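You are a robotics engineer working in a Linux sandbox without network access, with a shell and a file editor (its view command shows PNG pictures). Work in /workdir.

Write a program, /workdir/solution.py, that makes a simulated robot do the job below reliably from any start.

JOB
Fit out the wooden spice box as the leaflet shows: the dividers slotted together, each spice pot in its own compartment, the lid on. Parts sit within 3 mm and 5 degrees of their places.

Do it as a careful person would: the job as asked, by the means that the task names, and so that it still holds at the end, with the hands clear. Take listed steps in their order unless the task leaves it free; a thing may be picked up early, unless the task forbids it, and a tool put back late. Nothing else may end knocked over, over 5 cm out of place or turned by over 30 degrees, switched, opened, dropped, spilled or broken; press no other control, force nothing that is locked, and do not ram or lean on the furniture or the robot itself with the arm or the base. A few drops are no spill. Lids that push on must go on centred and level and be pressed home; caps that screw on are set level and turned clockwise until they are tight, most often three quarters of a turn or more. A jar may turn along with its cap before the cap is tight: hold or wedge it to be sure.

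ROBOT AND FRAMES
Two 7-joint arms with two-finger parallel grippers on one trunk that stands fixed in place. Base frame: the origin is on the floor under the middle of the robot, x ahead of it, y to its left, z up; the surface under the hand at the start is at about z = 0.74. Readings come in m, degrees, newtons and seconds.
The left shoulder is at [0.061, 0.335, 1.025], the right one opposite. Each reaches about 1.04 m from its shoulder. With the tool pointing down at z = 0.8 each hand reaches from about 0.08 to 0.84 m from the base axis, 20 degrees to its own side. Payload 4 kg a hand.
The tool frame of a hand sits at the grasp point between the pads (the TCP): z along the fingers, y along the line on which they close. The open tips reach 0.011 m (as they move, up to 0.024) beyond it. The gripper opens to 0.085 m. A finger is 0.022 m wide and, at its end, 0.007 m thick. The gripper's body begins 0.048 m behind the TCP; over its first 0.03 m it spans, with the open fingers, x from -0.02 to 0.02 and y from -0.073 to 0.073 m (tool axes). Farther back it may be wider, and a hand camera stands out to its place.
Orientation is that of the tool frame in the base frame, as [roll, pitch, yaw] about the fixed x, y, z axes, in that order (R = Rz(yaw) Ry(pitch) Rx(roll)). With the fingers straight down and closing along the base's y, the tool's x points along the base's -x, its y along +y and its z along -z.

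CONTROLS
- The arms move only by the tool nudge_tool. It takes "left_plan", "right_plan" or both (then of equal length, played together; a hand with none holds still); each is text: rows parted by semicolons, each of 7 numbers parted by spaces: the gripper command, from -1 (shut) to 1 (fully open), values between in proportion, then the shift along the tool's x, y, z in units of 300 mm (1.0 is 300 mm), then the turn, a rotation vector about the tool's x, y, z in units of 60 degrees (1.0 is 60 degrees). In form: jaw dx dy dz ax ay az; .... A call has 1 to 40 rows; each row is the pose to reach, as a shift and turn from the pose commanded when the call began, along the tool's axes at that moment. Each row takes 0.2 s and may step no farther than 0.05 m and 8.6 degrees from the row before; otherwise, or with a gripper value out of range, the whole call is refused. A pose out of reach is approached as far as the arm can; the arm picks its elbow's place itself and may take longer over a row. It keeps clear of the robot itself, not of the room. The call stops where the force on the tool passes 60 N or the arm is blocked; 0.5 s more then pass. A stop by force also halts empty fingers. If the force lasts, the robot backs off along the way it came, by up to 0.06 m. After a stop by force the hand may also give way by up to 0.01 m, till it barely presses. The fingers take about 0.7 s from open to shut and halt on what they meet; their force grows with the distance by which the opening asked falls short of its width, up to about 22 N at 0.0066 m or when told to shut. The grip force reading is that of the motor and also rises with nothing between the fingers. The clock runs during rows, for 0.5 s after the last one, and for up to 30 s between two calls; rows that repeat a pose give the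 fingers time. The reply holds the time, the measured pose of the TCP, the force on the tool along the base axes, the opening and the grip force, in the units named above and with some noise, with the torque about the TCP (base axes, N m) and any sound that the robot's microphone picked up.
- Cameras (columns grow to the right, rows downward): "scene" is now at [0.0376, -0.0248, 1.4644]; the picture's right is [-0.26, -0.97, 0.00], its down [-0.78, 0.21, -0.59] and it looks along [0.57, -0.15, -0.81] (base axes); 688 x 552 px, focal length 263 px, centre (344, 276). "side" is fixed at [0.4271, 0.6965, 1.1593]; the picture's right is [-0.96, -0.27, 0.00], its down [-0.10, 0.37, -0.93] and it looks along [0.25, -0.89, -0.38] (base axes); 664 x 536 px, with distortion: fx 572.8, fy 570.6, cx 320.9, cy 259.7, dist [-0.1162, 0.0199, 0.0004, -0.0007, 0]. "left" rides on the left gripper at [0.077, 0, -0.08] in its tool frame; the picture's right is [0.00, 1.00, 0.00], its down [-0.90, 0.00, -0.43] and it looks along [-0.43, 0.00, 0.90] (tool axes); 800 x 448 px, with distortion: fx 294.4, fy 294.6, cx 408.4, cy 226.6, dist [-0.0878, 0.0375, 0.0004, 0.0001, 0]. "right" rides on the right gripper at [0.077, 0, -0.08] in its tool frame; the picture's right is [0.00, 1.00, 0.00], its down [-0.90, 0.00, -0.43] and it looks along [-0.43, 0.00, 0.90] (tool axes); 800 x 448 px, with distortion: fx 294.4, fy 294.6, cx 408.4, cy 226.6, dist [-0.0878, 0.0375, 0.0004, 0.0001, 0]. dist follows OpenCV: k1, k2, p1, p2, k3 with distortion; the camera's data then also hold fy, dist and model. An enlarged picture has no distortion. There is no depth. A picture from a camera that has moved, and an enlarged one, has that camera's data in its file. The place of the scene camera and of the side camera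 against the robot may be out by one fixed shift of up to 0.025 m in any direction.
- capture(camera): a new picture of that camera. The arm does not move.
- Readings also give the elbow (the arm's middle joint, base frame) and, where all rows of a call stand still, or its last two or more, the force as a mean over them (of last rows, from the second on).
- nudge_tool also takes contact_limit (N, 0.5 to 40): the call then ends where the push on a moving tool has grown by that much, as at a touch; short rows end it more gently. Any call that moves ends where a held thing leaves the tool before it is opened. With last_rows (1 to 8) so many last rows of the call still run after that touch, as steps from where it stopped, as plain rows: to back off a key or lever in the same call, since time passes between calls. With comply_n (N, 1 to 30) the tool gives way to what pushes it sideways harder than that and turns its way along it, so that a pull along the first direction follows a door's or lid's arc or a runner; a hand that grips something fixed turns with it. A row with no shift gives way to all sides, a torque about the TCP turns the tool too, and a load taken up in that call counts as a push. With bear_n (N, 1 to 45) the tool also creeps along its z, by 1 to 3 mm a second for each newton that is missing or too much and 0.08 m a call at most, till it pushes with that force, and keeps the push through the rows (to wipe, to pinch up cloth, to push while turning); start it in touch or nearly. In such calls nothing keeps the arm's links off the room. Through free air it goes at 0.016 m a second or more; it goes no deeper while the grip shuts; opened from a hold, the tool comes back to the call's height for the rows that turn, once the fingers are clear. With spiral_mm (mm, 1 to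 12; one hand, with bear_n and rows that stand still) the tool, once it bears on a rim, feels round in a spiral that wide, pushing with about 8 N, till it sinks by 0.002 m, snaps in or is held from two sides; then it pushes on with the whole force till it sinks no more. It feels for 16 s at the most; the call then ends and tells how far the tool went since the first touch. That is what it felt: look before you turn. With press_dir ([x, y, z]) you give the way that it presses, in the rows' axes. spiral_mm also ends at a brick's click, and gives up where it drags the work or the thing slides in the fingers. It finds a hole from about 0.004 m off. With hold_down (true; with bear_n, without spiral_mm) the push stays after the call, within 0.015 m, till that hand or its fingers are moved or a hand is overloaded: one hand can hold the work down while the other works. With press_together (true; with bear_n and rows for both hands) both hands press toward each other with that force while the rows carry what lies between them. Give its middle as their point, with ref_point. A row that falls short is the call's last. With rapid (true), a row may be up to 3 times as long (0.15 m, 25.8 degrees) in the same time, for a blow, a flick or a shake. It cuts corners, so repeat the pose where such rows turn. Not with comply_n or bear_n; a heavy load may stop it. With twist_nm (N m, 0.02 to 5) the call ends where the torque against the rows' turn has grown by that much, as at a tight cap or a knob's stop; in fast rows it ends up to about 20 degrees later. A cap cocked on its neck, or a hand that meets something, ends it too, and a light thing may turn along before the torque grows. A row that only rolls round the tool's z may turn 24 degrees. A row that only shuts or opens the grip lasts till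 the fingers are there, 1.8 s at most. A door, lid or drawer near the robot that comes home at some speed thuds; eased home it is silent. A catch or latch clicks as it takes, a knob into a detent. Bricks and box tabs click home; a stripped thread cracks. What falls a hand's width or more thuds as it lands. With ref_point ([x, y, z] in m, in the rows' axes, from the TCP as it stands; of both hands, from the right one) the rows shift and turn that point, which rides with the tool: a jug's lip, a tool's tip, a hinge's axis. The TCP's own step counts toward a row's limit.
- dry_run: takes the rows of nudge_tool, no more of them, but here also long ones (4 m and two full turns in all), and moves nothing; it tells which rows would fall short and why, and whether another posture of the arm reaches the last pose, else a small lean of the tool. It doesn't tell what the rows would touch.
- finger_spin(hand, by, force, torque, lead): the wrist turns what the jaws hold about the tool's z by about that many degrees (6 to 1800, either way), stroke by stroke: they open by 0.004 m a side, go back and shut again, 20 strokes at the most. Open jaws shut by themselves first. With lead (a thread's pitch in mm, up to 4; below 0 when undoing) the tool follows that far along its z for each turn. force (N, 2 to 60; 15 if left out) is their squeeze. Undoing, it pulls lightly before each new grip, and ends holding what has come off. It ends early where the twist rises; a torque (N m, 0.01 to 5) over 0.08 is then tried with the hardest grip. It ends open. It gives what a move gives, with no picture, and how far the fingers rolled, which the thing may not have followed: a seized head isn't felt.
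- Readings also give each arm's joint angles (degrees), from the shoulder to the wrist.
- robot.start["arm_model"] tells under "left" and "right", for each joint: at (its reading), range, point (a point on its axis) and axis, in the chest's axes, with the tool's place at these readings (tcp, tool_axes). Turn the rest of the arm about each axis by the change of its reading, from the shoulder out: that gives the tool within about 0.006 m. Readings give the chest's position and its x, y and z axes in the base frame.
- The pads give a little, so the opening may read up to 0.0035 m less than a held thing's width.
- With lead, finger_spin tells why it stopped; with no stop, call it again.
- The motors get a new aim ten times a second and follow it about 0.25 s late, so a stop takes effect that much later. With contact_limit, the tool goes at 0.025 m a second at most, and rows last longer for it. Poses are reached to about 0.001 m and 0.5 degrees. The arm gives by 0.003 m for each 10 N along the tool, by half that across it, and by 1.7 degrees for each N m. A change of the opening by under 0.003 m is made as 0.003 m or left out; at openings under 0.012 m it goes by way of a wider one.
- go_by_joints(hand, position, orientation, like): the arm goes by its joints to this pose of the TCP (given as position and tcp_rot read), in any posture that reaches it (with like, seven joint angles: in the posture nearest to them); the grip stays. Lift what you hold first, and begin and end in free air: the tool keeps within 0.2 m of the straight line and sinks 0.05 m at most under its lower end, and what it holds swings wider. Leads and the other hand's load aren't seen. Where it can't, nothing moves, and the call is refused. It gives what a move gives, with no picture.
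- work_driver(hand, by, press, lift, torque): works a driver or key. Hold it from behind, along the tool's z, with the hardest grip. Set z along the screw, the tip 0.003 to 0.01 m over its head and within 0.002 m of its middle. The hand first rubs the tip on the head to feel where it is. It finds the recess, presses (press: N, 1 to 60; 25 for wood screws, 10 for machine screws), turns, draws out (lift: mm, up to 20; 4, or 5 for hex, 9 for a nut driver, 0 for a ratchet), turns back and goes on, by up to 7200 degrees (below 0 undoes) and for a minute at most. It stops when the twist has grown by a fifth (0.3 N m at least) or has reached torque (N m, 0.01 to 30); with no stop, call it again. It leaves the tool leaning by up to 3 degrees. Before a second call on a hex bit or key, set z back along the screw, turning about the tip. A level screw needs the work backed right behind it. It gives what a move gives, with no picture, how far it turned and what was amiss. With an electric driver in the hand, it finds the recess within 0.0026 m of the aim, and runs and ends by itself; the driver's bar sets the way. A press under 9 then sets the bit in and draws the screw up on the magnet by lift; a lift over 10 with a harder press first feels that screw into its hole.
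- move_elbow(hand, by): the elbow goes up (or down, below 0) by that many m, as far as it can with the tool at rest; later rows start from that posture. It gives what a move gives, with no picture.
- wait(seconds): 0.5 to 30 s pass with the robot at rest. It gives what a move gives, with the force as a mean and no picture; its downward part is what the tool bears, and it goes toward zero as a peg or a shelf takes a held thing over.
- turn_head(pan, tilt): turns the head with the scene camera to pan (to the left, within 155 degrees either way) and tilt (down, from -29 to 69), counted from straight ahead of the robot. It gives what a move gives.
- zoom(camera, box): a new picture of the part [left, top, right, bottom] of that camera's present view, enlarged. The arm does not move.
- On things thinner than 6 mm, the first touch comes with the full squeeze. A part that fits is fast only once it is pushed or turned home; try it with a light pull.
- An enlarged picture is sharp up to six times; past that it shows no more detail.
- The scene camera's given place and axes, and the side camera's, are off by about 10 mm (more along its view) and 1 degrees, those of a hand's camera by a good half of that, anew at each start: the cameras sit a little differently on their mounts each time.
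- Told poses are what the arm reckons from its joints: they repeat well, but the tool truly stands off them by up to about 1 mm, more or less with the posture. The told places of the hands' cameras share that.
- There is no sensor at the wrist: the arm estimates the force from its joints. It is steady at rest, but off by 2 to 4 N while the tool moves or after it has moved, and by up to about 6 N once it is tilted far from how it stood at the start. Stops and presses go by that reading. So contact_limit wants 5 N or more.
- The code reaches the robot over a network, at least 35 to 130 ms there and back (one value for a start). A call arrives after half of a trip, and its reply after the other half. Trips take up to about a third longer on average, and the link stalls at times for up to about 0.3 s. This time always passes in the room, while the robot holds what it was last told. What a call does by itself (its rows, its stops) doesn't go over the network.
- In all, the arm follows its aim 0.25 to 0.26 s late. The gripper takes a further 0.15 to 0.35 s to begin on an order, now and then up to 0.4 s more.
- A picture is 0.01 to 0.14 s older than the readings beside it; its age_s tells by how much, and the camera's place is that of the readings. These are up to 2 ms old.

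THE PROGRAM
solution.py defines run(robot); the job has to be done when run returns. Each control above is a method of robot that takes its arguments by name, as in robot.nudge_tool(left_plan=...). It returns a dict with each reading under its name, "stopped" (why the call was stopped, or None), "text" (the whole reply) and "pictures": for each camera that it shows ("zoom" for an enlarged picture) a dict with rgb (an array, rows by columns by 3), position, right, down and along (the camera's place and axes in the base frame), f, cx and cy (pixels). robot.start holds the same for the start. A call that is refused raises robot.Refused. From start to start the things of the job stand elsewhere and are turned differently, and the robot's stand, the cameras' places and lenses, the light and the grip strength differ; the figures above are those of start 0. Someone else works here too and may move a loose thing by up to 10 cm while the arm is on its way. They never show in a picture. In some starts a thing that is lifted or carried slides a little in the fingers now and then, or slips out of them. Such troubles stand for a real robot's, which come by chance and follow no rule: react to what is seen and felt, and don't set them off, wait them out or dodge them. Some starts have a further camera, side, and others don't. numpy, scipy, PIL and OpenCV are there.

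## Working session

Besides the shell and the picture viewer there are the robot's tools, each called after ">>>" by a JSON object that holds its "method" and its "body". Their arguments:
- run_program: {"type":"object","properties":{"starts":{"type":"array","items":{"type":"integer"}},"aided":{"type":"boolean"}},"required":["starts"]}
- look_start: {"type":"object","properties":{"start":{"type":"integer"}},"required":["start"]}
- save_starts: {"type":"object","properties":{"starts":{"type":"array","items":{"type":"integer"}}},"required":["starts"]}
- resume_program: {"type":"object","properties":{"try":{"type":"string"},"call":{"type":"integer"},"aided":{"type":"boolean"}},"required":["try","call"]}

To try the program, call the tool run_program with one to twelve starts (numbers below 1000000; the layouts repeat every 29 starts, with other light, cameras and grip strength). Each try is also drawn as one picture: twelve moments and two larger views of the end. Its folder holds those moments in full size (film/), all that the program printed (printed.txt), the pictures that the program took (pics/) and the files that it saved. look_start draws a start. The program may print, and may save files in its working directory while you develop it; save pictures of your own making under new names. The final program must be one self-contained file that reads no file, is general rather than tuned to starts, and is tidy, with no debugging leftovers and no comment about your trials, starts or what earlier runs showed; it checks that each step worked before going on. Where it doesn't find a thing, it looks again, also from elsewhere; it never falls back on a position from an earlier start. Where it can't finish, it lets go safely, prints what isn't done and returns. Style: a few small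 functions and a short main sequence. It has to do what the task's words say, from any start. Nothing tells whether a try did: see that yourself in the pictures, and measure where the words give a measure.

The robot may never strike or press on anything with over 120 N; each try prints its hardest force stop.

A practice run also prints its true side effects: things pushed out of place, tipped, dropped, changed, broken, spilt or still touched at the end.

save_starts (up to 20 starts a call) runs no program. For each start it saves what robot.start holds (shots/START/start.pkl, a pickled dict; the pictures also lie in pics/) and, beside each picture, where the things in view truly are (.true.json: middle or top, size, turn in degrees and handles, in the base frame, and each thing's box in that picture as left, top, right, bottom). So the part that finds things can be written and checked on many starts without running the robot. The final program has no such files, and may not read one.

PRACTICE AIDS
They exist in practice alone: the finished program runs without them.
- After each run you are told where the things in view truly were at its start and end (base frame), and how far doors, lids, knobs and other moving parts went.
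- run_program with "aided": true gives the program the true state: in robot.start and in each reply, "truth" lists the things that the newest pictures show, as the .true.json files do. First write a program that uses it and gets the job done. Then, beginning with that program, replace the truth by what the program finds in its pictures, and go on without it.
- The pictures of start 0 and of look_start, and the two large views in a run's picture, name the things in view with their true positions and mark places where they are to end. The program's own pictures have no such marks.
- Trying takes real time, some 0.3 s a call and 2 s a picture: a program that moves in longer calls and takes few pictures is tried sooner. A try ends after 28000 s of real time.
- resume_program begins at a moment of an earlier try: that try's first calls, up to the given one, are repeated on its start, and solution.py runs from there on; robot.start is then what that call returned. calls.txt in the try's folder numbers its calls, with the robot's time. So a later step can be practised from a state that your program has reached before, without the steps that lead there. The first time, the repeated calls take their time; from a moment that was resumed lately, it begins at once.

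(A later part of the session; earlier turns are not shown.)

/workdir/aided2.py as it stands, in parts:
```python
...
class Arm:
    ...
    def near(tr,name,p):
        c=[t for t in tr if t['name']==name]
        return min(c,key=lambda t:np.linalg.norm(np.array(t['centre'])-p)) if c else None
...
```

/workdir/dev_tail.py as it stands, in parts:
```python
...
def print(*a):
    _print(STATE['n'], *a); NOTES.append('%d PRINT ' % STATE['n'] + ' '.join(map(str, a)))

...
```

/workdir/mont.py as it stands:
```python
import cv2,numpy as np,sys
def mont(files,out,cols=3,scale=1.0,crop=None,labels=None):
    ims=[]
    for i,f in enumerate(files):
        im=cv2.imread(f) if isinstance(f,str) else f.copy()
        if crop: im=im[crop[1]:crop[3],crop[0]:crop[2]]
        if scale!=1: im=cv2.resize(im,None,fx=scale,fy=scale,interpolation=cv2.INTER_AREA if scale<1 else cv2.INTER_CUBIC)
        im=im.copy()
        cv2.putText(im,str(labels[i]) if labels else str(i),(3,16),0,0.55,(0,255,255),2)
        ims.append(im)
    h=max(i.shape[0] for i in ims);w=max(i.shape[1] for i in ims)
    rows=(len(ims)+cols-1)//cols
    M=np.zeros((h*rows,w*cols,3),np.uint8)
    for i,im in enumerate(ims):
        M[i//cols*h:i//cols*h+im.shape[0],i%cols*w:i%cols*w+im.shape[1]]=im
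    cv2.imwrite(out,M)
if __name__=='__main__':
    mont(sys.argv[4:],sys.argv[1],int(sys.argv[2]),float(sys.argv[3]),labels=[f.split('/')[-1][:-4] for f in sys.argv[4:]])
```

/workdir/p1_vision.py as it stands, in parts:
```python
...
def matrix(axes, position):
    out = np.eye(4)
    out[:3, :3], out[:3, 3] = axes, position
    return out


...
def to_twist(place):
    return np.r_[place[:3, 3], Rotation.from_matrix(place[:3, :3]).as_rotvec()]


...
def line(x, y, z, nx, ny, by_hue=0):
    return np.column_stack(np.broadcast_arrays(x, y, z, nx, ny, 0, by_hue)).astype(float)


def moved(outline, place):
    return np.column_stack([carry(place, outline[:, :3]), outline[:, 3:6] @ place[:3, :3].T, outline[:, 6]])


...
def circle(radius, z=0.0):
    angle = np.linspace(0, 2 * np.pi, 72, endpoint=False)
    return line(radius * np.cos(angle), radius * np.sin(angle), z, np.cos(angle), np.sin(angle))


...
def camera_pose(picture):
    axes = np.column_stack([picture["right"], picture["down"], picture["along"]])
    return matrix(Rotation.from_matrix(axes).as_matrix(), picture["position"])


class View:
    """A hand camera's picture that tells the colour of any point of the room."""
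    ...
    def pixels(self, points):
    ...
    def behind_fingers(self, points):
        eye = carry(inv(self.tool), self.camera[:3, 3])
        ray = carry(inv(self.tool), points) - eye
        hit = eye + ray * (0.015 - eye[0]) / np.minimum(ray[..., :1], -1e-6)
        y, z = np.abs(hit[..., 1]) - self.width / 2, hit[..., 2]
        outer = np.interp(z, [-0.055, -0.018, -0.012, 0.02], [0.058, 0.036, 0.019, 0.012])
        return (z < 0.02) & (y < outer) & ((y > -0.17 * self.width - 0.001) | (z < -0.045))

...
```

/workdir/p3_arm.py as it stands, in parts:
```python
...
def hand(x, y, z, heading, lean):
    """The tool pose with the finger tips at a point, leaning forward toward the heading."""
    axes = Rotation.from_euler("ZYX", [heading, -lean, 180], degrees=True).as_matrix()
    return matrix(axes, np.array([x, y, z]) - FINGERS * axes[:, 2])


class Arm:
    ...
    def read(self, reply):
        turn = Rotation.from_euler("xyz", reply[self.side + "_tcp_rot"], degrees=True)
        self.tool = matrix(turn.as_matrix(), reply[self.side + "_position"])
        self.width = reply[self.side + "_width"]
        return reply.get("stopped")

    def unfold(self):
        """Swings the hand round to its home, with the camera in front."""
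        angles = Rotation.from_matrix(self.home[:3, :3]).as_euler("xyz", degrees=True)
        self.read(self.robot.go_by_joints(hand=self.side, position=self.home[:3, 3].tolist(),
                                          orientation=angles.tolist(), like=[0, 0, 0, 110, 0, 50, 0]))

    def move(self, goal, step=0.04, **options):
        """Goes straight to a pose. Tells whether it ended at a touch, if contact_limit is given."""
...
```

```bash
cd /workdir && cat > dv.py <<'E'
import pickle,glob,time,json,sys
exec(''.join(open(f).read() for f in('p1_vision.py','p2_things.py','p3_arm.py')))
from mont import mont
np.set_printoptions(suppress=True,linewidth=200)
def tool_of(rep,side): return matrix(Rotation.from_euler('xyz',rep[side+'_tcp_rot'],degrees=True).as_matrix(),rep[side+'_position'])
def load(d):
    d=d if d.startswith('runs') else 'runs/'+d
    L=pickle.load(open(d+'/log.pkl','rb'))
    for e in L: e['dir']=d
    return {e['n']:e for e in L}
def rgb(e): return cv2.imread(glob.glob(f"{e['dir']}/pics/{e['n']:03d}_*.png")[0])[...,::-1]
def view(e): return View(dict(e['pic'],rgb=rgb(e)),e['camera'],e['tool'],e['width'])
def draw(v,outl,im=None,col=(255,0,255),k=1):
    if im is None: im=cv2.resize(np.clip(v.rgb,0,255).astype(np.uint8),None,fx=k,fy=k,interpolation=cv2.INTER_CUBIC)
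    for p,h in zip(v.pixels(outl[:,:3]),v.behind_fingers(outl[:,:3])):
        if not h and np.abs(p).max()<5000: cv2.circle(im,tuple(np.rint((p+.5)*k-.5).astype(int).tolist()),1,col,-1)
    return im
def show(L,ns,out='v/a.png',cols=2,scale=1,marks=True):
    ims=[]
    for n in ns:
        e=L[n];im=np.ascontiguousarray(rgb(e))
        if marks and 'camera' in e:
            v=view(e)
            for f in L.values():
                for m in f.get('measures',[]):
                    if n in m['views']: draw(v,moved(globals()[m['shape']].outline[::2],m['guess'] if m['out'] is None else m['out']),im,(255,0,0) if m['out'] is None else (0,255,255))
        ims.append(im[...,::-1])
    mont(ims,out,cols,scale,labels=[f"{n} {L[n]['tag'].split('/')[-3:-1]}" for n in ns])
def true(e,name,near=None):
    c=[t for t in e['truth'] if t['name']==name]
    if near is not None and c: return min(c,key=lambda t:norm(np.array(t['centre'][:2])-near[:2]))
    return c[0] if c else None
E
python3 - <<'E'
from dv import *
L=load('009_start2')
for n in list(range(33,47))+list(range(61,80)):
    e=L[n]
    if 'pic' in e: T=e['tool'];k='PIC '
    else: T=tool_of(e['rep'],'left');k='    '
    row=e['kw'].get('left_plan','').split(';')[-1].split()
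    r=np.array(row,float)[1:] if row else np.zeros(6)
    print(n,k,e['tag'].split('/')[-3:-1],(T[:3,3]*1000).round(2),Rotation.from_matrix(T[:3,:3]).as_euler('xyz',degrees=True).round(2),'cmd',(T[:3,:3]@r[:3]*300).round(2),(T[:3,:3]@r[3:]*60).round(2))
print(L[36]['rep'])
E
```

```text
33      ['inspect', 'travel'] [529.8 167.5 895.5] [-179.8  -26.1 -101.8] cmd [ 62.7  -35.03 -61.46] [ 0.06 -0.2   0.49]
34 PIC  ['inspect', 'sight'] [530.34 167.46 895.67] [-179.64  -26.15 -101.82] cmd [0. 0. 0.] [0. 0. 0.]
35 PIC  ['inspect', 'sight'] [530.35 167.46 895.77] [-179.64  -26.15 -101.82] cmd [0. 0. 0.] [0. 0. 0.]
36 PIC  ['inspect', 'sight'] [530.25 167.46 895.77] [-179.63  -26.15 -101.82] cmd [0. 0. 0.] [0. 0. 0.]
37      ['pick', 'settle'] [526.6 158.9 827.9] [ 180.   -25.7 -101.7] cmd [ -2.86  -8.27 -68.25] [0.13 0.16 0.04]
38      ['pick', 'settle'] [526.8 158.7 827.1] [-179.9  -26.2 -101.7] cmd [ 0.27 -0.11 -0.35] [-0.18  0.04  0.02]
39      ['pick', 'settle'] [526.8 158.7 827.2] [-179.9  -26.2 -101.7] cmd [0.15 0.01 0.13] [ 0.13  0.03 -0.01]
40      ['pick', 'settle'] [526.9 158.7 827.3] [-179.9  -25.6 -101.7] cmd [0.15 0.01 0.07] [ 0.13  0.03 -0.01]
41      ['pick', 'settle'] [526.9 158.7 827.2] [ 179.6  -26.2 -101.5] cmd [0.09 0.01 0.01] [-0.22  0.1  -0.01]
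42      ['pick', 'settle'] [526.8 158.7 827.4] [-179.9  -25.7 -101.7] cmd [0.09 0.01 0.07] [ 0.07 -0.24  0.  ]
43      ['pick', 'settle'] [526.8 158.8 827.2] [-179.9  -26.2 -101.7] cmd [ 0.15  0.01 -0.05] [-0.17  0.09 -0.01]
44      ['pick', 'settle'] [527.4 158.6 827.3] [-179.9  -26.2 -101.8] cmd [ 0.15 -0.05  0.07] [ 0.13  0.03 -0.01]
45      ['pick', 'settle'] [527.5 158.8 827.5] [-179.9  -26.2 -101.8] cmd [-0.21  0.07  0.01] [0.13 0.03 0.05]
46 PIC  ['transfer', 'pick'] [527.81 159.07 827.66] [-179.74  -26.16 -101.82] cmd [0. 0. 0.] [0. 0. 0.]
61      ['put', 'travel'] [526.5 158.9 864.5] [-180.   -25.9 -101.6] cmd [-0.   -0.   71.65] [0. 0. 0.]
62      ['put', 'travel'] [629.4 -71.3 862.7] [-179.8  -25.6  -91.2] cmd [ 142.18 -208.     -1.16] [-0.01 -0.17 10.47]
63 PIC  ['check_hold', 'sight'] [629.7  -71.34 862.69] [-179.69  -25.58  -91.3 ] cmd [0. 0. 0.] [0. 0. 0.]
64 PIC  ['check_hold', 'sight'] [629.7  -71.34 862.79] [-179.69  -25.58  -91.3 ] cmd [0. 0. 0.] [0. 0. 0.]
65      ['put', 'settle'] [628.  -71.1 852.4] [-179.8  -25.6  -91.3] cmd [ -0.95  -0.48 -11.05] [ 0.01 -0.1  -0.06]
66      ['put', 'settle'] [627.7 -72.1 851. ] [-179.8  -25.6  -91.3] cmd [ 0.27 -0.41 -0.45] [ 0.01 -0.06  0.02]
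67      ['put', 'settle'] [628.5 -72.2 851.5] [-179.8  -25.6  -91.3] cmd [0.45 0.19 0.39] [ 0.01 -0.06  0.02]
68      ['put', 'settle'] [628.8 -71.1 851.4] [-179.8  -25.6  -91.3] cmd [-0.03  0.25  0.09] [ 0.01 -0.06  0.02]
69      ['put', 'settle'] [628.6 -72.  852.3] [-179.8  -25.6  -91.3] cmd [-0.21 -0.41  0.15] [ 0.01 -0.06  0.02]
70      ['put', 'settle'] [628.5 -72.  852.2] [-179.8  -25.6  -91.3] cmd [-0.09  0.13 -0.39] [ 0.01 -0.06  0.02]
71      ['put', 'settle'] [628.4 -71.3 851.4] [-179.3  -25.6  -91.5] cmd [-0.03  0.13 -0.33] [ 0.01 -0.06  0.02]
72      ['put', 'settle'] [628.4 -71.3 851.3] [-179.3  -25.6  -91.5] cmd [ 0.03 -0.29  0.15] [0.02 0.21 0.01]
73      ['put', 'settle'] [628.7 -72.2 851.5] [-179.8  -25.6  -91.3] cmd [ 0.03 -0.29  0.21] [0.02 0.21 0.01]
74      ['put', 'lower'] [628.  -72.1 842.4] [-179.9  -25.5  -91.3] cmd [-0.01  0.02 -9.  ] [0. 0. 0.]
75 PIC  ['check_hold', 'sight'] [628.56 -72.15 842.35] [-179.73  -25.48  -91.34] cmd [0. 0. 0.] [0. 0. 0.]
76 PIC  ['check_hold', 'sight'] [628.57 -72.23 842.36] [-179.73  -25.47  -91.34] cmd [0. 0. 0.] [0. 0. 0.]
77      ['put', 'lower'] [628.5 -72.1 790.1] [-179.9  -25.6  -91.2] cmd [ -0.    -0.1  -56.25] [0. 0. 0.]
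78 PIC  ['check_hold', 'sight'] [628.76 -72.04 790.19] [-179.71  -25.58  -91.29] cmd [0. 0. 0.] [0. 0. 0.]
79 PIC  ['check_hold', 'sight'] [628.74 -72.04 790.19] [-179.72  -25.58  -91.27] cmd [0. 0. 0.] [0. 0. 0.]
{'stopped': None, 'text': '4.77 times; it has an f, cx and cy of its own', '4.77 times; it has an f, cx and cy of its own': ''}
```

```bash
cd /workdir && python3 - <<'E'
from dv import *
for d in('009_start2','009_start20'):
    L=load(d)
    for side in('left','right'):
        D=np.array([to_twist(inv(tool_of(L[n-1]['rep'],side))@e['tool']) for n,e in L.items() if e.get('side')==side and L[n-1]['call']=='nudge_tool'])*1000
        print(d,side,len(D),D.mean(0).round(2),D.std(0).round(2))
M=[]
for s in range(29):
    S=pickle.load(open(f'shots/{s}/start.pkl','rb'))
    m=inv(tool_of(S,'left'))@camera_pose(S['pictures']['left']);M.append(np.r_[m[:3,3]*1000,Rotation.from_matrix(m[:3,:3]).as_euler('xyz',degrees=True)])
print(np.round(M[:6],2),np.mean(M,0).round(2),np.std(M,0).round(2))
L=load('009_start2')
seqs=[];cur=[]
for n,e in L.items():
    if e['tag'].split('/')[-2:-1]==['settle']: cur.append(e)
    elif cur: seqs.append(cur);cur=[]
for q in seqs[1:9:2]+seqs[2:9:3]:
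    C=np.zeros(6);print()
    for e in q:
        T=tool_of(e['rep'],'left');r=np.array(e['kw']['left_plan'].split(';')[-1].split(),float)[1:]
        if e is not q[0]: C+=np.r_[T[:3,:3]@r[:3]*300,T[:3,:3]@r[3:]*60]
        else: T0=T
        print(C.round(2),'|',((T-T0)[:3,3]*1000).round(1),Rotation.from_matrix(T[:3,:3]@T0[:3,:3].T).as_rotvec(degrees=True).round(1),np.array(e['rep']['left_joint angles']))
E
```

```text
009_start2 left 77 [ 0.05 -0.5   0.03  1.84  0.3   1.19] [0.17 0.14 0.17 0.6  0.91 0.49]
009_start2 right 4 [ 0.19 -0.2  -0.33  2.17  1.85  0.21] [0.1  0.15 0.12 0.81 0.4  0.47]
009_start20 left 61 [ 0.22 -0.07  0.18 -0.03  2.44  0.42] [0.17 0.24 0.17 1.01 0.85 0.67]
009_start20 right 4 [ 0.41 -0.12 -0.08 -1.84  2.9  -0.13] [0.13 0.1  0.25 1.06 0.98 0.58]
[[ 75.9   -0.33 -81.   -25.42   0.1   90.03]
 [ 76.    -0.2  -80.7  -25.48   0.1   89.98]
 [ 75.8   -0.1  -80.8  -25.54   0.03  89.88]
 [ 75.8   -0.1  -80.8  -25.49   0.    89.91]
 [ 75.46  -0.6  -80.83 -25.52  -0.01  89.98]
 [ 76.    -0.5  -80.5  -25.56  -0.04  90.07]] [ 75.78  -0.34 -80.78 -25.49   0.    90.  ] [0.14 0.14 0.14 0.04 0.04 0.07]

[0. 0. 0. 0. 0. 0.] | [0. 0. 0.] [0. 0. 0.] [-29.1  60.6 -63.1  94.1  33.8  50.5  64.4]
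[ 0.17  0.01 -0.24 -0.23  0.1  -0.31] | [ 0.1  0.  -0.1] [ 0.   0.5 -0.6] [-28.9  61.  -63.3  93.3  33.6  51.6  64.9]
[ 0.28  0.02 -0.41 -0.46 -0.13 -0.28] | [ 0.   0.1 -0.1] [-0.6  0.1 -0.6] [-29.4  61.1 -63.5  93.9  33.7  50.8  65.2]
[ 0.45 -0.02 -0.58 -0.33 -0.1  -0.24] | [ 0.5  0.1 -0.5] [-0.6  0.1 -0.6] [-29.4  61.2 -63.5  93.7  33.7  50.9  65.3]
[ 0.32 -0.07 -0.52 -0.2  -0.07 -0.19] | [ 0.6  0.1 -0.3] [ 0.   0.  -0.5] [-29.   60.8 -63.2  93.7  33.8  50.9  64.9]
[ 0.13 -0.11 -0.57 -0.42  0.03 -0.2 ] | [ 0.1 -0.3 -1.3] [-0.5  0.6 -0.5] [-29.1  61.4 -63.4  93.3  33.5  51.4  65.3]
[ 0.23  0.08 -0.02 -0.35 -0.2  -0.2 ] | [ 0.4 -0.2 -0.2] [-0.5  0.  -0.6] [-29.3  61.1 -63.4  93.8  33.7  50.8  65.2]
[ 0.16  0.21 -0.14 -0.27 -0.11 -0.18] | [ 0.3 -0.3 -0.3] [-0.5  0.1 -0.6] [-29.3  61.1 -63.4  93.8  33.6  50.8  65.2]
[ 0.15  0.41 -0.19 -0.2  -0.07 -0.13] | [ 0.3 -0.2 -0.3] [-0.5  0.1 -0.6] [-29.3  61.1 -63.4  93.8  33.7  50.8  65.2]

[0. 0. 0. 0. 0. 0.] | [0. 0. 0.] [0. 0. 0.] [-34.7  56.5 -64.2 107.5  34.2  43.4  62. ]
[-0.12 -0.14 -0.06 -0.   -0.    0.02] | [0.1 0.  0.2] [0. 0. 0.] [-34.7  56.5 -64.2 107.5  34.2  43.4  62. ]
[-0.3  -0.28 -0.24 -0.   -0.    0.04] | [0.1 0.  0.1] [0. 0. 0.] [-34.7  56.5 -64.2 107.5  34.2  43.4  62. ]
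[-0.48 -0.42 -0.37 -0.   -0.    0.06] | [0.1 0.  0.2] [0. 0. 0.] [-34.7  56.5 -64.2 107.5  34.2  43.4  62. ]
[-0.65 -0.56 -0.55 -0.   -0.    0.08] | [-0.3 -1.  -0.8] [0. 0. 0.] [-34.5  56.6 -64.1 107.6  34.2  43.2  61.9]
[-0.59 -0.1  -0.13 -0.   -0.    0.09] | [0.1 0.  0.4] [0. 0. 0.] [-34.7  56.5 -64.2 107.5  34.2  43.4  62. ]
[-0.77 -0.24 -0.44 -0.   -0.    0.11] | [0.  0.  0.4] [0. 0. 0.] [-34.7  56.5 -64.2 107.5  34.2  43.4  62. ]
[-0.89 -0.38 -0.74 -0.   -0.    0.13] | [ 0.   0.  -0.6] [0. 0. 0.] [-34.7  56.6 -64.1 107.6  34.2  43.2  62. ]
[-1.   -0.52 -0.44 -0.   -0.    0.15] | [ 0.   0.1 -0.6] [0. 0. 0.] [-34.7  56.6 -64.1 107.6  34.2  43.2  62. ]

[0. 0. 0. 0. 0. 0.] | [0. 0. 0.] [0. 0. 0.] [  2.4  59.9 -54.4  75.8  31.6  47.2  40.3]
[ 0.17 -0.46  0.07 -0.   -0.07  0.01] | [ 0.9 -0.2  0. ] [0. 0. 0.] [  2.4  60.  -54.4  75.6  31.6  47.3  40.4]
[-0.2  -0.8   0.15 -0.   -0.15  0.03] | [-0.2 -1.   0. ] [0. 0. 0.] [  2.5  60.  -54.3  75.7  31.6  47.2  40.3]
[ 0.09 -0.65  0.22 -0.   -0.22  0.04] | [ 1.  -0.1 -0.3] [0. 0. 0.] [  2.4  60.1 -54.4  75.6  31.6  47.3  40.5]
[-0.34 -1.05  0.47 -0.   -0.3   0.06] | [-0.3 -1.   0.7] [0. 0. 0.] [  2.5  59.9 -54.4  75.7  31.5  47.3  40.3]
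[ 0.   -0.91  0.12 -0.   -0.37  0.07] | [-0.3 -1.   0.6] [0. 0. 0.] [  2.5  59.9 -54.4  75.7  31.5  47.3  40.3]
[ 0.36 -0.76 -0.16 -0.   -0.45  0.09] | [ 0.7 -0.5  0.3] [-0.  -0.4  0. ] [  2.4  59.7 -54.2  76.2  31.8  46.6  40.2]
[ 0.1  -0.92 -0.27  0.   -0.25  0.09] | [ 0.7 -0.5  0.2] [-0.  -0.4  0. ] [  2.4  59.7 -54.2  76.1  31.8  46.6  40.2]
[-0.15 -1.08 -0.32  0.01 -0.06  0.09] | [ 0.5 -0.6 -0.1] [0. 0. 0.] [  2.5  60.  -54.3  75.6  31.5  47.3  40.4]

[0. 0. 0. 0. 0. 0.] | [0. 0. 0.] [0. 0. 0.] [-31.8  58.2 -62.9 100.8  32.7  46.6  64.6]
[-0.16  0.26 -0.36  0.07  0.04  0.02] | [0.  1.1 0. ] [0. 0. 0.] [-31.9  58.2 -62.9 100.8  32.7  46.7  64.7]
[-0.31 -0.14 -0.72  0.14  0.08  0.04] | [-0.8  0.5 -1. ] [0.4 0.3 0. ] [-31.5  58.2 -62.7 100.6  32.6  46.9  64.4]
[ 0.01 -0.19 -0.47 -0.01 -0.05  0.05] | [ 0.1  0.6 -1.2] [0.4 0.3 0. ] [-31.4  58.2 -62.7 100.4  32.6  47.1  64.4]
[-0.2  -0.29 -0.11 -0.16 -0.19  0.06] | [-0.2  0.6  0.3] [-0.2 -0.   0. ] [-32.   58.2 -63.  100.9  32.6  46.5  64.7]
[-0.24 -0.39 -0.65  0.04 -0.12  0.05] | [-0.4  0.1 -0.9] [ 0.3 -0.1  0. ] [-31.5  58.  -62.7 101.   32.8  46.4  64.3]
[-0.15 -0.19 -0.47 -0.06  0.01  0.05] | [-0.4  0.2 -0.8] [ 0.3 -0.1  0. ] [-31.6  58.  -62.7 101.   32.8  46.4  64.3]
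[-0.07 -0.06 -0.34 -0.15  0.14  0.05] | [-0.3  0.2 -0.9] [-0.1  0.4  0. ] [-31.8  58.5 -62.9 100.5  32.4  47.   64.8]
[-0.04  0.08 -0.16 -0.01 -0.05  0.05] | [-0.1  0.5 -0.4] [0.1 0.1 0.2] [-31.7  58.2 -62.8 100.7  32.6  46.7  64.5]

[0. 0. 0. 0. 0. 0.] | [0. 0. 0.] [0. 0. 0.] [  5.   66.1 -55.4  58.8  31.8  57.7  47.4]
[ 0.27 -0.41 -0.45  0.01 -0.06  0.02] | [-0.3 -1.  -1.4] [0. 0. 0.] [  5.1  66.2 -55.3  58.7  31.8  57.6  47.4]
[ 0.72 -0.21 -0.07  0.02 -0.12  0.04] | [ 0.5 -1.1 -0.9] [0. 0. 0.] [  5.2  66.2 -55.3  58.5  31.8  57.7  47.4]
[ 0.69  0.04  0.02  0.03 -0.19  0.07] | [ 0.8  0.  -1. ] [0. 0. 0.] [  5.   66.2 -55.4  58.6  31.7  57.7  47.5]
[ 0.48 -0.37  0.17  0.04 -0.25  0.09] | [ 0.6 -0.9 -0.1] [0. 0. 0.] [  5.2  66.2 -55.3  58.4  31.7  57.8  47.5]
[ 0.39 -0.24 -0.22  0.04 -0.31  0.11] | [ 0.5 -0.9 -0.2] [0. 0. 0.] [  5.2  66.2 -55.3  58.4  31.7  57.8  47.5]
[ 0.36 -0.1  -0.56  0.05 -0.37  0.13] | [ 0.4 -0.2 -1. ] [-0.  -0.5  0. ] [  4.9  65.9 -55.2  59.4  32.   56.9  47.3]
[ 0.39 -0.39 -0.41  0.07 -0.17  0.14] | [ 0.4 -0.2 -1.1] [-0.  -0.5  0. ] [  4.9  66.  -55.2  59.3  32.   56.9  47.3]
[ 0.43 -0.68 -0.2   0.08  0.04  0.15] | [ 0.7 -1.1 -0.9] [0. 0. 0.] [  5.2  66.3 -55.3  58.4  31.7  57.8  47.5]

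[0. 0. 0. 0. 0. 0.] | [0. 0. 0.] [0. 0. 0.] [  2.4  59.9 -54.4  75.8  31.6  47.2  40.3]
[ 0.17 -0.46  0.07 -0.   -0.07  0.01] | [ 0.9 -0.2  0. ] [0. 0. 0.] [  2.4  60.  -54.4  75.6  31.6  47.3  40.4]
[-0.2  -0.8   0.15 -0.   -0.15  0.03] | [-0.2 -1.   0. ] [0. 0. 0.] [  2.5  60.  -54.3  75.7  31.6  47.2  40.3]
[ 0.09 -0.65  0.22 -0.   -0.22  0.04] | [ 1.  -0.1 -0.3] [0. 0. 0.] [  2.4  60.1 -54.4  75.6  31.6  47.3  40.5]
[-0.34 -1.05  0.47 -0.   -0.3   0.06] | [-0.3 -1.   0.7] [0. 0. 0.] [  2.5  59.9 -54.4  75.7  31.5  47.3  40.3]
[ 0.   -0.91  0.12 -0.   -0.37  0.07] | [-0.3 -1.   0.6] [0. 0. 0.] [  2.5  59.9 -54.4  75.7  31.5  47.3  40.3]
[ 0.36 -0.76 -0.16 -0.   -0.45  0.09] | [ 0.7 -0.5  0.3] [-0.  -0.4  0. ] [  2.4  59.7 -54.2  76.2  31.8  46.6  40.2]
[ 0.1  -0.92 -0.27  0.   -0.25  0.09] | [ 0.7 -0.5  0.2] [-0.  -0.4  0. ] [  2.4  59.7 -54.2  76.1  31.8  46.6  40.2]
[-0.15 -1.08 -0.32  0.01 -0.06  0.09] | [ 0.5 -0.6 -0.1] [0. 0. 0.] [  2.5  60.  -54.3  75.6  31.5  47.3  40.4]

[0. 0. 0. 0. 0. 0.] | [0. 0. 0.] [0. 0. 0.] [ 54.1  49.1  10.8  74.2  17.   40.3 -58.8]
[-0.04  0.05 -0.36  0.08 -0.05 -0.08] | [ 0.2 -0.3 -1.1] [ 0.4 -0.   0. ] [ 54.4  49.4  11.   73.8  17.2  40.8 -58.9]
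[-0.2   0.28 -0.05 -0.11 -0.1  -0.17] | [ 0.5  0.2 -0.2] [-0.  -0.  -0.5] [ 53.9  49.   10.6  74.4  17.1  40.  -58.3]
[-0.55  0.21 -0.29 -0.03 -0.15  0.05] | [-0.5  0.1 -0.5] [0. 0. 0.] [ 54.2  49.1  10.8  74.3  17.   40.1 -58.9]
[-0.29  0.2  -0.35  0.05 -0.2  -0.03] | [ 0.4 -0.1 -0.9] [ 0.5 -0.  -0. ] [ 54.4  49.4  11.   73.7  17.1  40.8 -58.8]
[-0.58  0.3  -0.16 -0.2  -0.25 -0.09] | [-0.3  0.3 -0.8] [0. 0. 0.] [ 54.2  49.1  10.8  74.3  17.   40.1 -58.9]
[-0.44  0.17 -0.04 -0.12 -0.3  -0.17] | [-0.4  0.3 -0.9] [0. 0. 0.] [ 54.2  49.1  10.8  74.3  17.   40.1 -58.9]
[-0.24  0.04  0.15 -0.04 -0.35 -0.25] | [-0.1 -0.3 -0.4] [ 0.4 -0.  -0.3] [ 54.2  49.2  10.8  74.   17.1  40.5 -58.6]
[-0.23  0.27  0.03 -0.17 -0.4  -0.13] | [ 0.3  0.  -0.2] [ 0.4 -0.  -0.3] [ 54.2  49.2  10.8  74.   17.1  40.5 -58.5]
```

```bash
cd /workdir && python3 - <<'E'
from dv import *
L=load('009_start20')
show(L,[190,191,202,203,75,76],'v/a.png',2,0.9)
for d in('009_start2','009_start20'):
    L=load(d)
    for side in('left','right'):
        M=[inv(tool_of(L[n-1]['rep'],side))@camera_pose(e['pic']) for n,e in L.items() if e.get('side')==side and L[n-1]['call']=='nudge_tool']
        D=np.array([np.r_[m[:3,3]*1000,Rotation.from_matrix(m[:3,:3]).as_euler('xyz',degrees=True)] for m in M])
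        print(d,side,len(D),D.mean(0).round(2),D.std(0).round(2))
E
```

```text
Traceback (most recent call last):
  File "<stdin>", line 3, in <module>
  File "/workdir/dv.py", line 21, in show
    e=L[n];im=np.ascontiguousarray(rgb(e))
                                   ~~~^^^
  File "/workdir/dv.py", line 11, in rgb
    def rgb(e): return cv2.imread(glob.glob(f"{e['dir']}/pics/{e['n']:03d}_*.png")[0])[...,::-1]
                                  ~~~~~~~~~~~~~~~~~~~~~~~~~~~~~~~~~~~~~~~~~~~~~~~~^^^
IndexError: list index out of range
```

View /workdir/v/a.png

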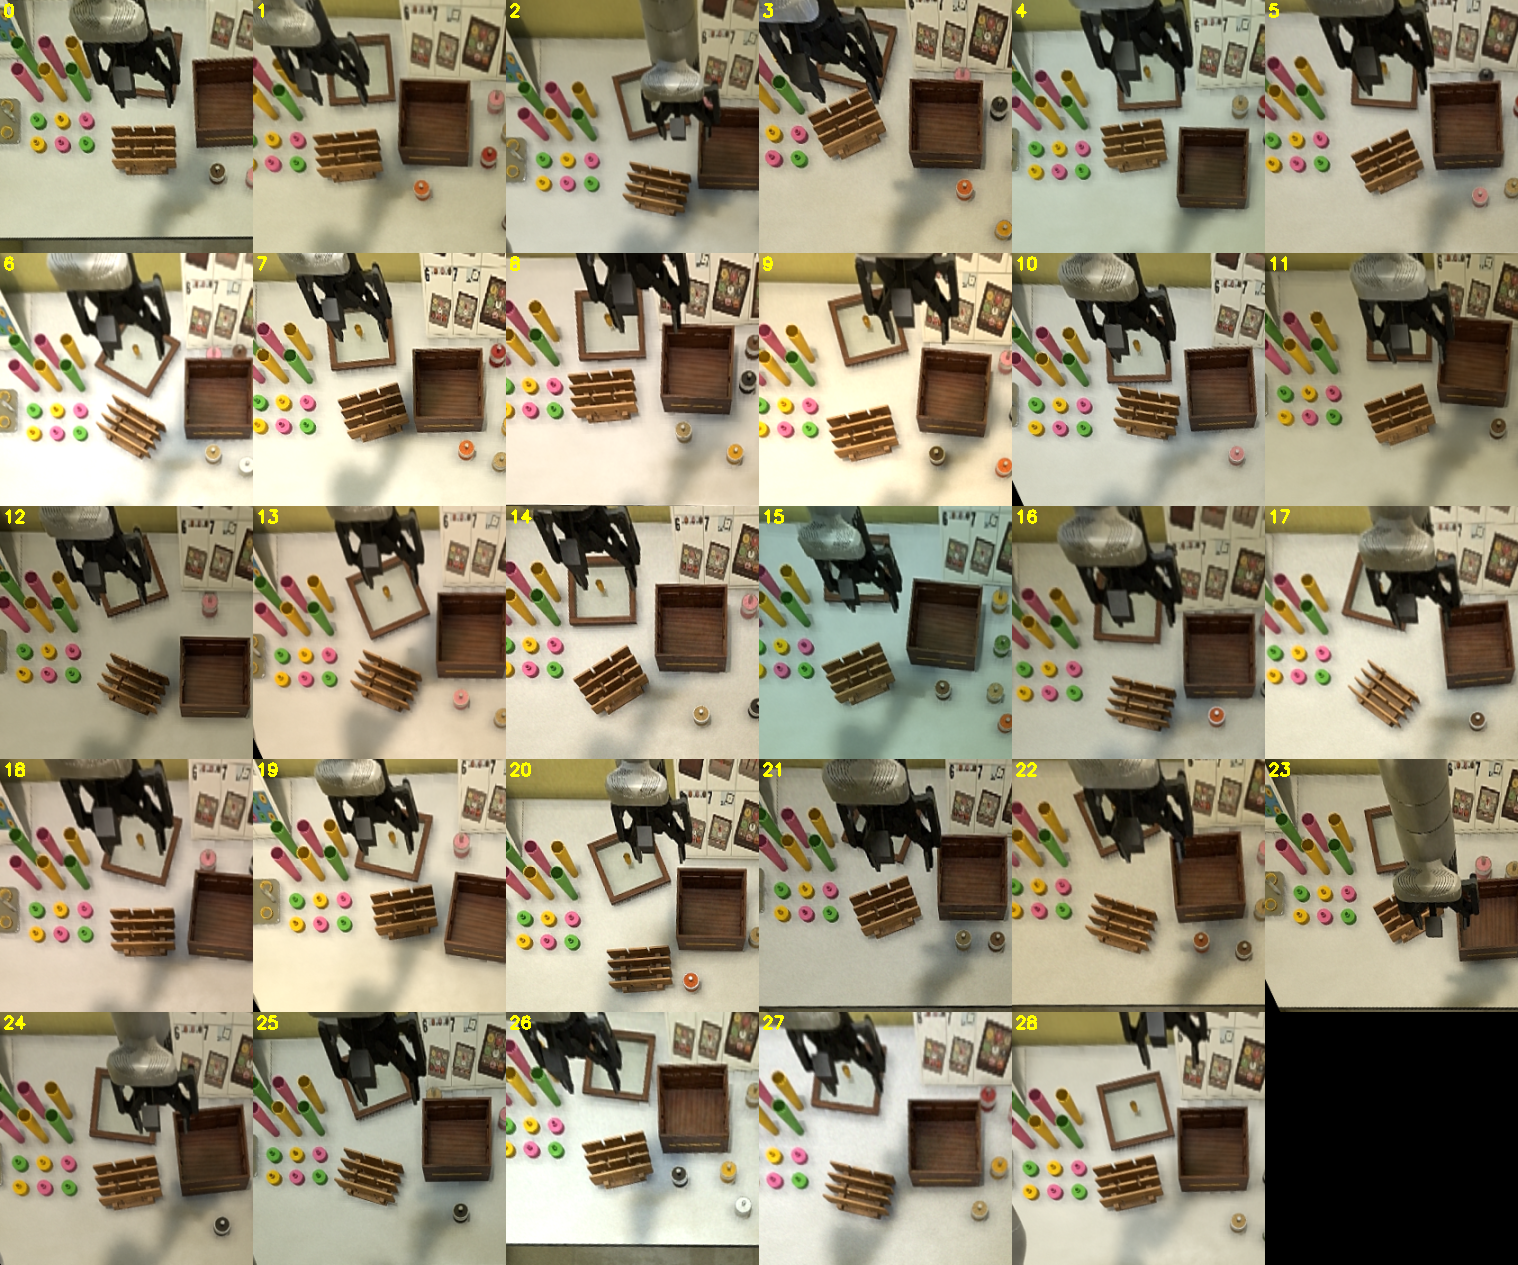

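```bash
cd /workdir && ls runs/009_start20/pics | grep png | tr '\n' ' '; sed -n 1,8p runs/009_start20/calls.txt | cut -c1-150
```

```text
000_left.png 000_right.png 000_scene.png 000_side.png 006_left.png 008_left.png 011_left.png 013_left.png 015_left.png 018_left.png 020_left.png 024_right.png 026_right.png 029_right.png 031_right.png 035_left.png 038_left.png 040_left.png 043_left.png 044_zoom.png 045_zoom.png 057_left.png 069_left.png 073_left.png 074_zoom.png 078_left.png 079_zoom.png 092_left.png 093_zoom.png 113_left.png 116_left.png 118_left.png 120_left.png 121_zoom.png 122_zoom.png 134_left.png 145_left.png 148_left.png 149_zoom.png 153_left.png 154_zoom.png 166_left.png 167_zoom.png 185_left.png 188_left.png 190_left.png 192_left.png 193_zoom.png 194_zoom.png 203_left.png 214_left.png 217_left.png 218_zoom.png 221_left.png 222_zoom.png 234_left.png 235_zoom.png 254_left.png 257_left.png 259_left.png 261_left.png 262_zoom.png 263_zoom.png 274_left.png 284_left.png 288_left.png 289_zoom.png 292_left.png 293_zoom.png 305_left.png 306_zoom.png 324_left.png 326_left.png 328_left.png 330_left.png 331_zoom.png 332_zoom.png 343_left.png 353_left.png 357_left.png 358_zoom.png 361_left.png 362_zoom.png 373_left.png 374_zoom.png 394_left.png 396_left.png 398_left.png 400_left.png 401_zoom.png 402_zoom.png 412_left.png 423_left.png 426_left.png 427_zoom.png 430_left.png 431_zoom.png 443_left.png 444_zoom.png 1 7.6 s go_by_joints
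2 17.4 s go_by_joints
3 20.2 s nudge_tool
4 20.4 s capture
5 22.0 s nudge_tool
6 22.2 s capture
7 23.9 s nudge_tool
8 24.1 s capture
```

```bash
cd /workdir && python3 - <<'E'
s=open('dv.py').read()
s=s.replace("    for e in L: e['dir']=d\n","    F=sorted((f for f in glob.glob(d+'/pics/*.png') if '/000_' not in f),key=lambda f:int(f.split('/')[-1].split('_')[0]))\n    for e,f in zip([e for e in L if 'pic' in e],F): e['file']=f\n")
s=s.replace("""cv2.imread(glob.glob(f"{e['dir']}/pics/{e['n']:03d}_*.png")[0])""","cv2.imread(e['file'])")
open('dv.py','w').write(s)
E
python3 - <<'E'
from dv import *
L=load('009_start20')
show(L,[190,191,202,203,75,76],'v/a.png',2,0.9)
for d in('009_start2','009_start20'):
    L=load(d)
    for side in('left','right'):
        M=[inv(tool_of(L[n-1]['rep'],side))@camera_pose(e['pic']) for n,e in L.items() if e.get('side')==side and L[n-1]['call']=='nudge_tool']
        D=np.array([np.r_[m[:3,3]*1000,Rotation.from_matrix(m[:3,:3]).as_euler('xyz',degrees=True)] for m in M])
        print(d,side,len(D),D.mean(0).round(2),D.std(0).round(2))
E
```

```text
009_start2 left 77 [ 75.83  -0.36 -80.8  -25.53  -0.08  89.94] [0.16 0.16 0.15 0.05 0.03 0.03]
009_start2 right 4 [ 76.51  -0.71 -79.51 -25.42  -0.08  89.94] [0.07 0.14 0.14 0.02 0.05 0.03]
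009_start20 left 61 [ 75.83  -0.34 -80.81 -25.44  -0.03  90.1 ] [0.19 0.24 0.16 0.05 0.06 0.04]
009_start20 right 4 [ 77.59  -0.78 -78.91 -25.41   0.07  90.04] [0.13 0.09 0.2  0.06 0.06 0.03]
```

View /workdir/v/a.png

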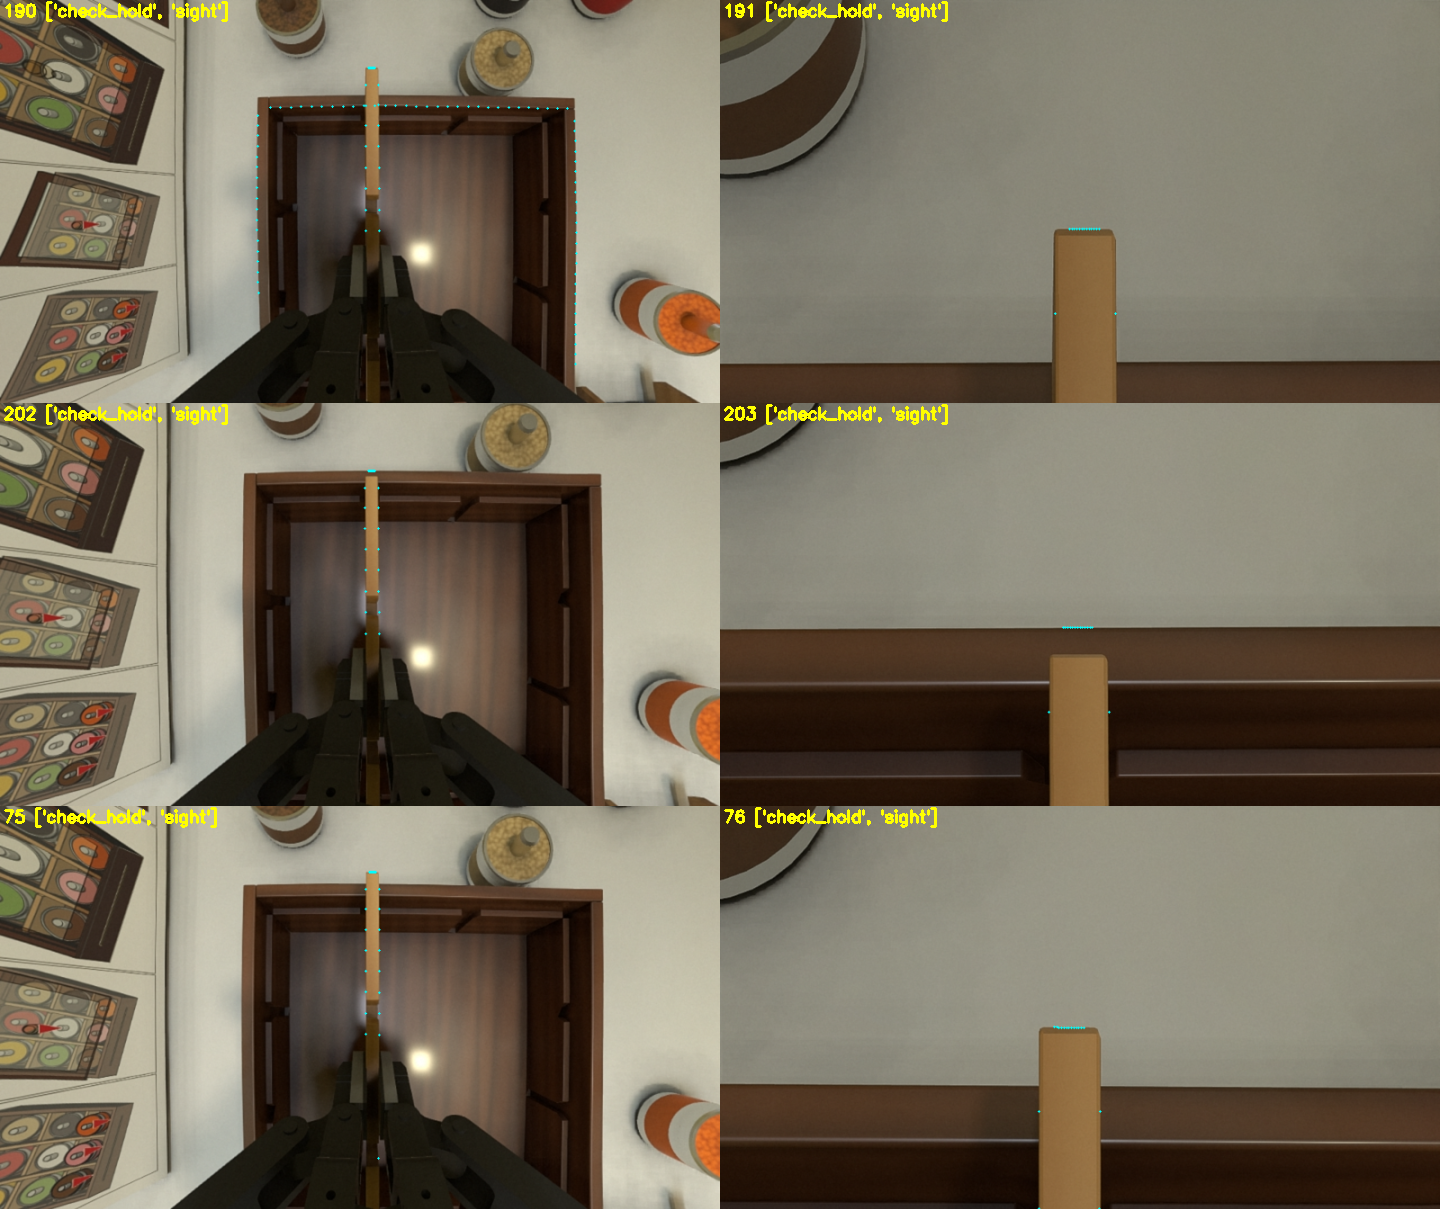

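```bash
cd /workdir && cat p1_vision.py p2_things.py p3_arm.py > solution.py && cat >> solution.py <<'E'

import pickle
def run(robot):
    L=Arm(robot,'left',hand(0.45,0.35,1.03,0,25));L.unfold();out=[]
    L.move(hand(0.62,0.0,0.93,-87,26))
    def step(tag,d,a,rows=2):
        R=L.tool[:3,:3];v=np.r_[R.T@d/300,R.T@a/60]
        L.read(robot.nudge_tool(left_plan=';'.join(['1 '+' '.join('%.7f'%x for x in v)]*rows)));out.append((tag,d,a,L.tool))
    Z=np.zeros(3);E=np.eye(3)
    for k in range(3):
        for s in [1]*30+[-1]*20: step('t%d'%k,E[k]*.1*s,Z)
    for k in range(3):
        for s in [1]*30+[-1]*20: step('r%d'%k,Z,E[k]*.05*s)
    for s in range(25): step('down',E[2]*-1.7,Z)
    pickle.dump(out,open('ramp.pkl','wb'))
E
```

```text
(no output)
```

>>> {"method": "run_program", "body": {"starts": [2], "aided": true}}

```text
start 2: the program ran to its end; ended at 323 s after 327 calls; force stops 0; side effects: none; picture: runs/010_start2/film.png
truly, at the start (base frame, m): spice box middle [0.595, -0.077, 0.774], turned -91.0 degrees; slotted divider middle [0.425, 0.174, 0.77], turned -102.0 degrees; slotted divider middle [0.459, 0.167, 0.77], turned -102.0 degrees; slotted divider middle [0.492, 0.16, 0.77], turned -102.0 degrees; slotted divider middle [0.525, 0.153, 0.77], turned -102.0 degrees; turmeric pot middle [0.44, -0.518, 0.765], turned 83.0 degrees; chilli pot middle [0.441, -0.308, 0.765], turned 113.0 degrees; coriander pot middle [0.656, -0.274, 0.765], turned 145.0 degrees; cardamom pot middle [0.708, -0.51, 0.765], turned 176.0 degrees; salt pot middle [0.358, -0.417, 0.765], turned -154.0 degrees; mustard pot middle [0.692, -0.405, 0.765], turned 176.0 degrees; cumin pot middle [0.379, -0.199, 0.765], turned 6.0 degrees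; rock salt pot middle [0.749, 0.004, 0.765], turned -178.0 degrees; mace pot middle [0.589, -0.384, 0.765], turned -166.0 degrees; glazed lid middle [0.777, 0.191, 0.758], turned -165.0 degrees; divider rest middle [0.475, 0.164, 0.752], turned -102.0 degrees
truly, at the end (base frame, m): spice box middle [0.595, -0.077, 0.774], turned -91.0 degrees; slotted divider middle [0.425, 0.174, 0.77], turned -102.0 degrees; slotted divider middle [0.459, 0.167, 0.77], turned -102.0 degrees; slotted divider middle [0.492, 0.16, 0.77], turned -102.0 degrees; slotted divider middle [0.525, 0.153, 0.77], turned -102.0 degrees; turmeric pot middle [0.44, -0.518, 0.765], turned 83.0 degrees; chilli pot middle [0.441, -0.308, 0.765], turned 113.0 degrees; coriander pot middle [0.656, -0.274, 0.765], turned 145.0 degrees; cardamom pot middle [0.708, -0.51, 0.765], turned 176.0 degrees; salt pot middle [0.358, -0.417, 0.765], turned -154.0 degrees; mustard pot middle [0.692, -0.405, 0.765], turned 176.0 degrees; cumin pot middle [0.379, -0.199, 0.765], turned 6.0 degrees; rock salt pot middle [0.749, 0.004, 0.765], turned -178.0 degrees; mace pot middle [0.589, -0.384, 0.765], turned -166.0 degrees; glazed lid middle [0.777, 0.191, 0.758], turned -165.0 degrees; divider rest middle [0.475, 0.164, 0.752], turned -102.0 degrees
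```

```bash
cd /workdir && python3 - <<'E'
from dv import *
out=pickle.load(open(sorted(glob.glob('runs/*/ramp.pkl'))[-1],'rb'))
T0=out[0][3];C=np.cumsum([np.r_[d,a] for _,d,a,_ in out],0)
M=np.array([np.r_[(T-T0)[:3,3]*1000,Rotation.from_matrix(T[:3,:3]@T0[:3,:3].T).as_rotvec(degrees=True)] for *_,T in out])
M[300:,2]-=C[300:,2]-C[299,2];C[300:,2]=C[299,2]
im=np.full((900,1400,3),255,np.uint8)
for k in range(6):
    sc=35 if k<3 else 70;y0=130+k*145
    for g in range(0,4): cv2.line(im,(0,y0-g*35),(1400,y0-g*35),(220,220,220))
    for A,col in((C,(0,0,255)),(M,(0,0,0))):
        cv2.polylines(im,[np.c_[np.arange(len(A))*4.2+10,y0-A[:,k]*sc].astype(np.int32)],False,col,1)
cv2.imwrite('v/a.png',im);print(T0[:3,3])
E
```

```text
[0.621  0.011  0.9521]
```

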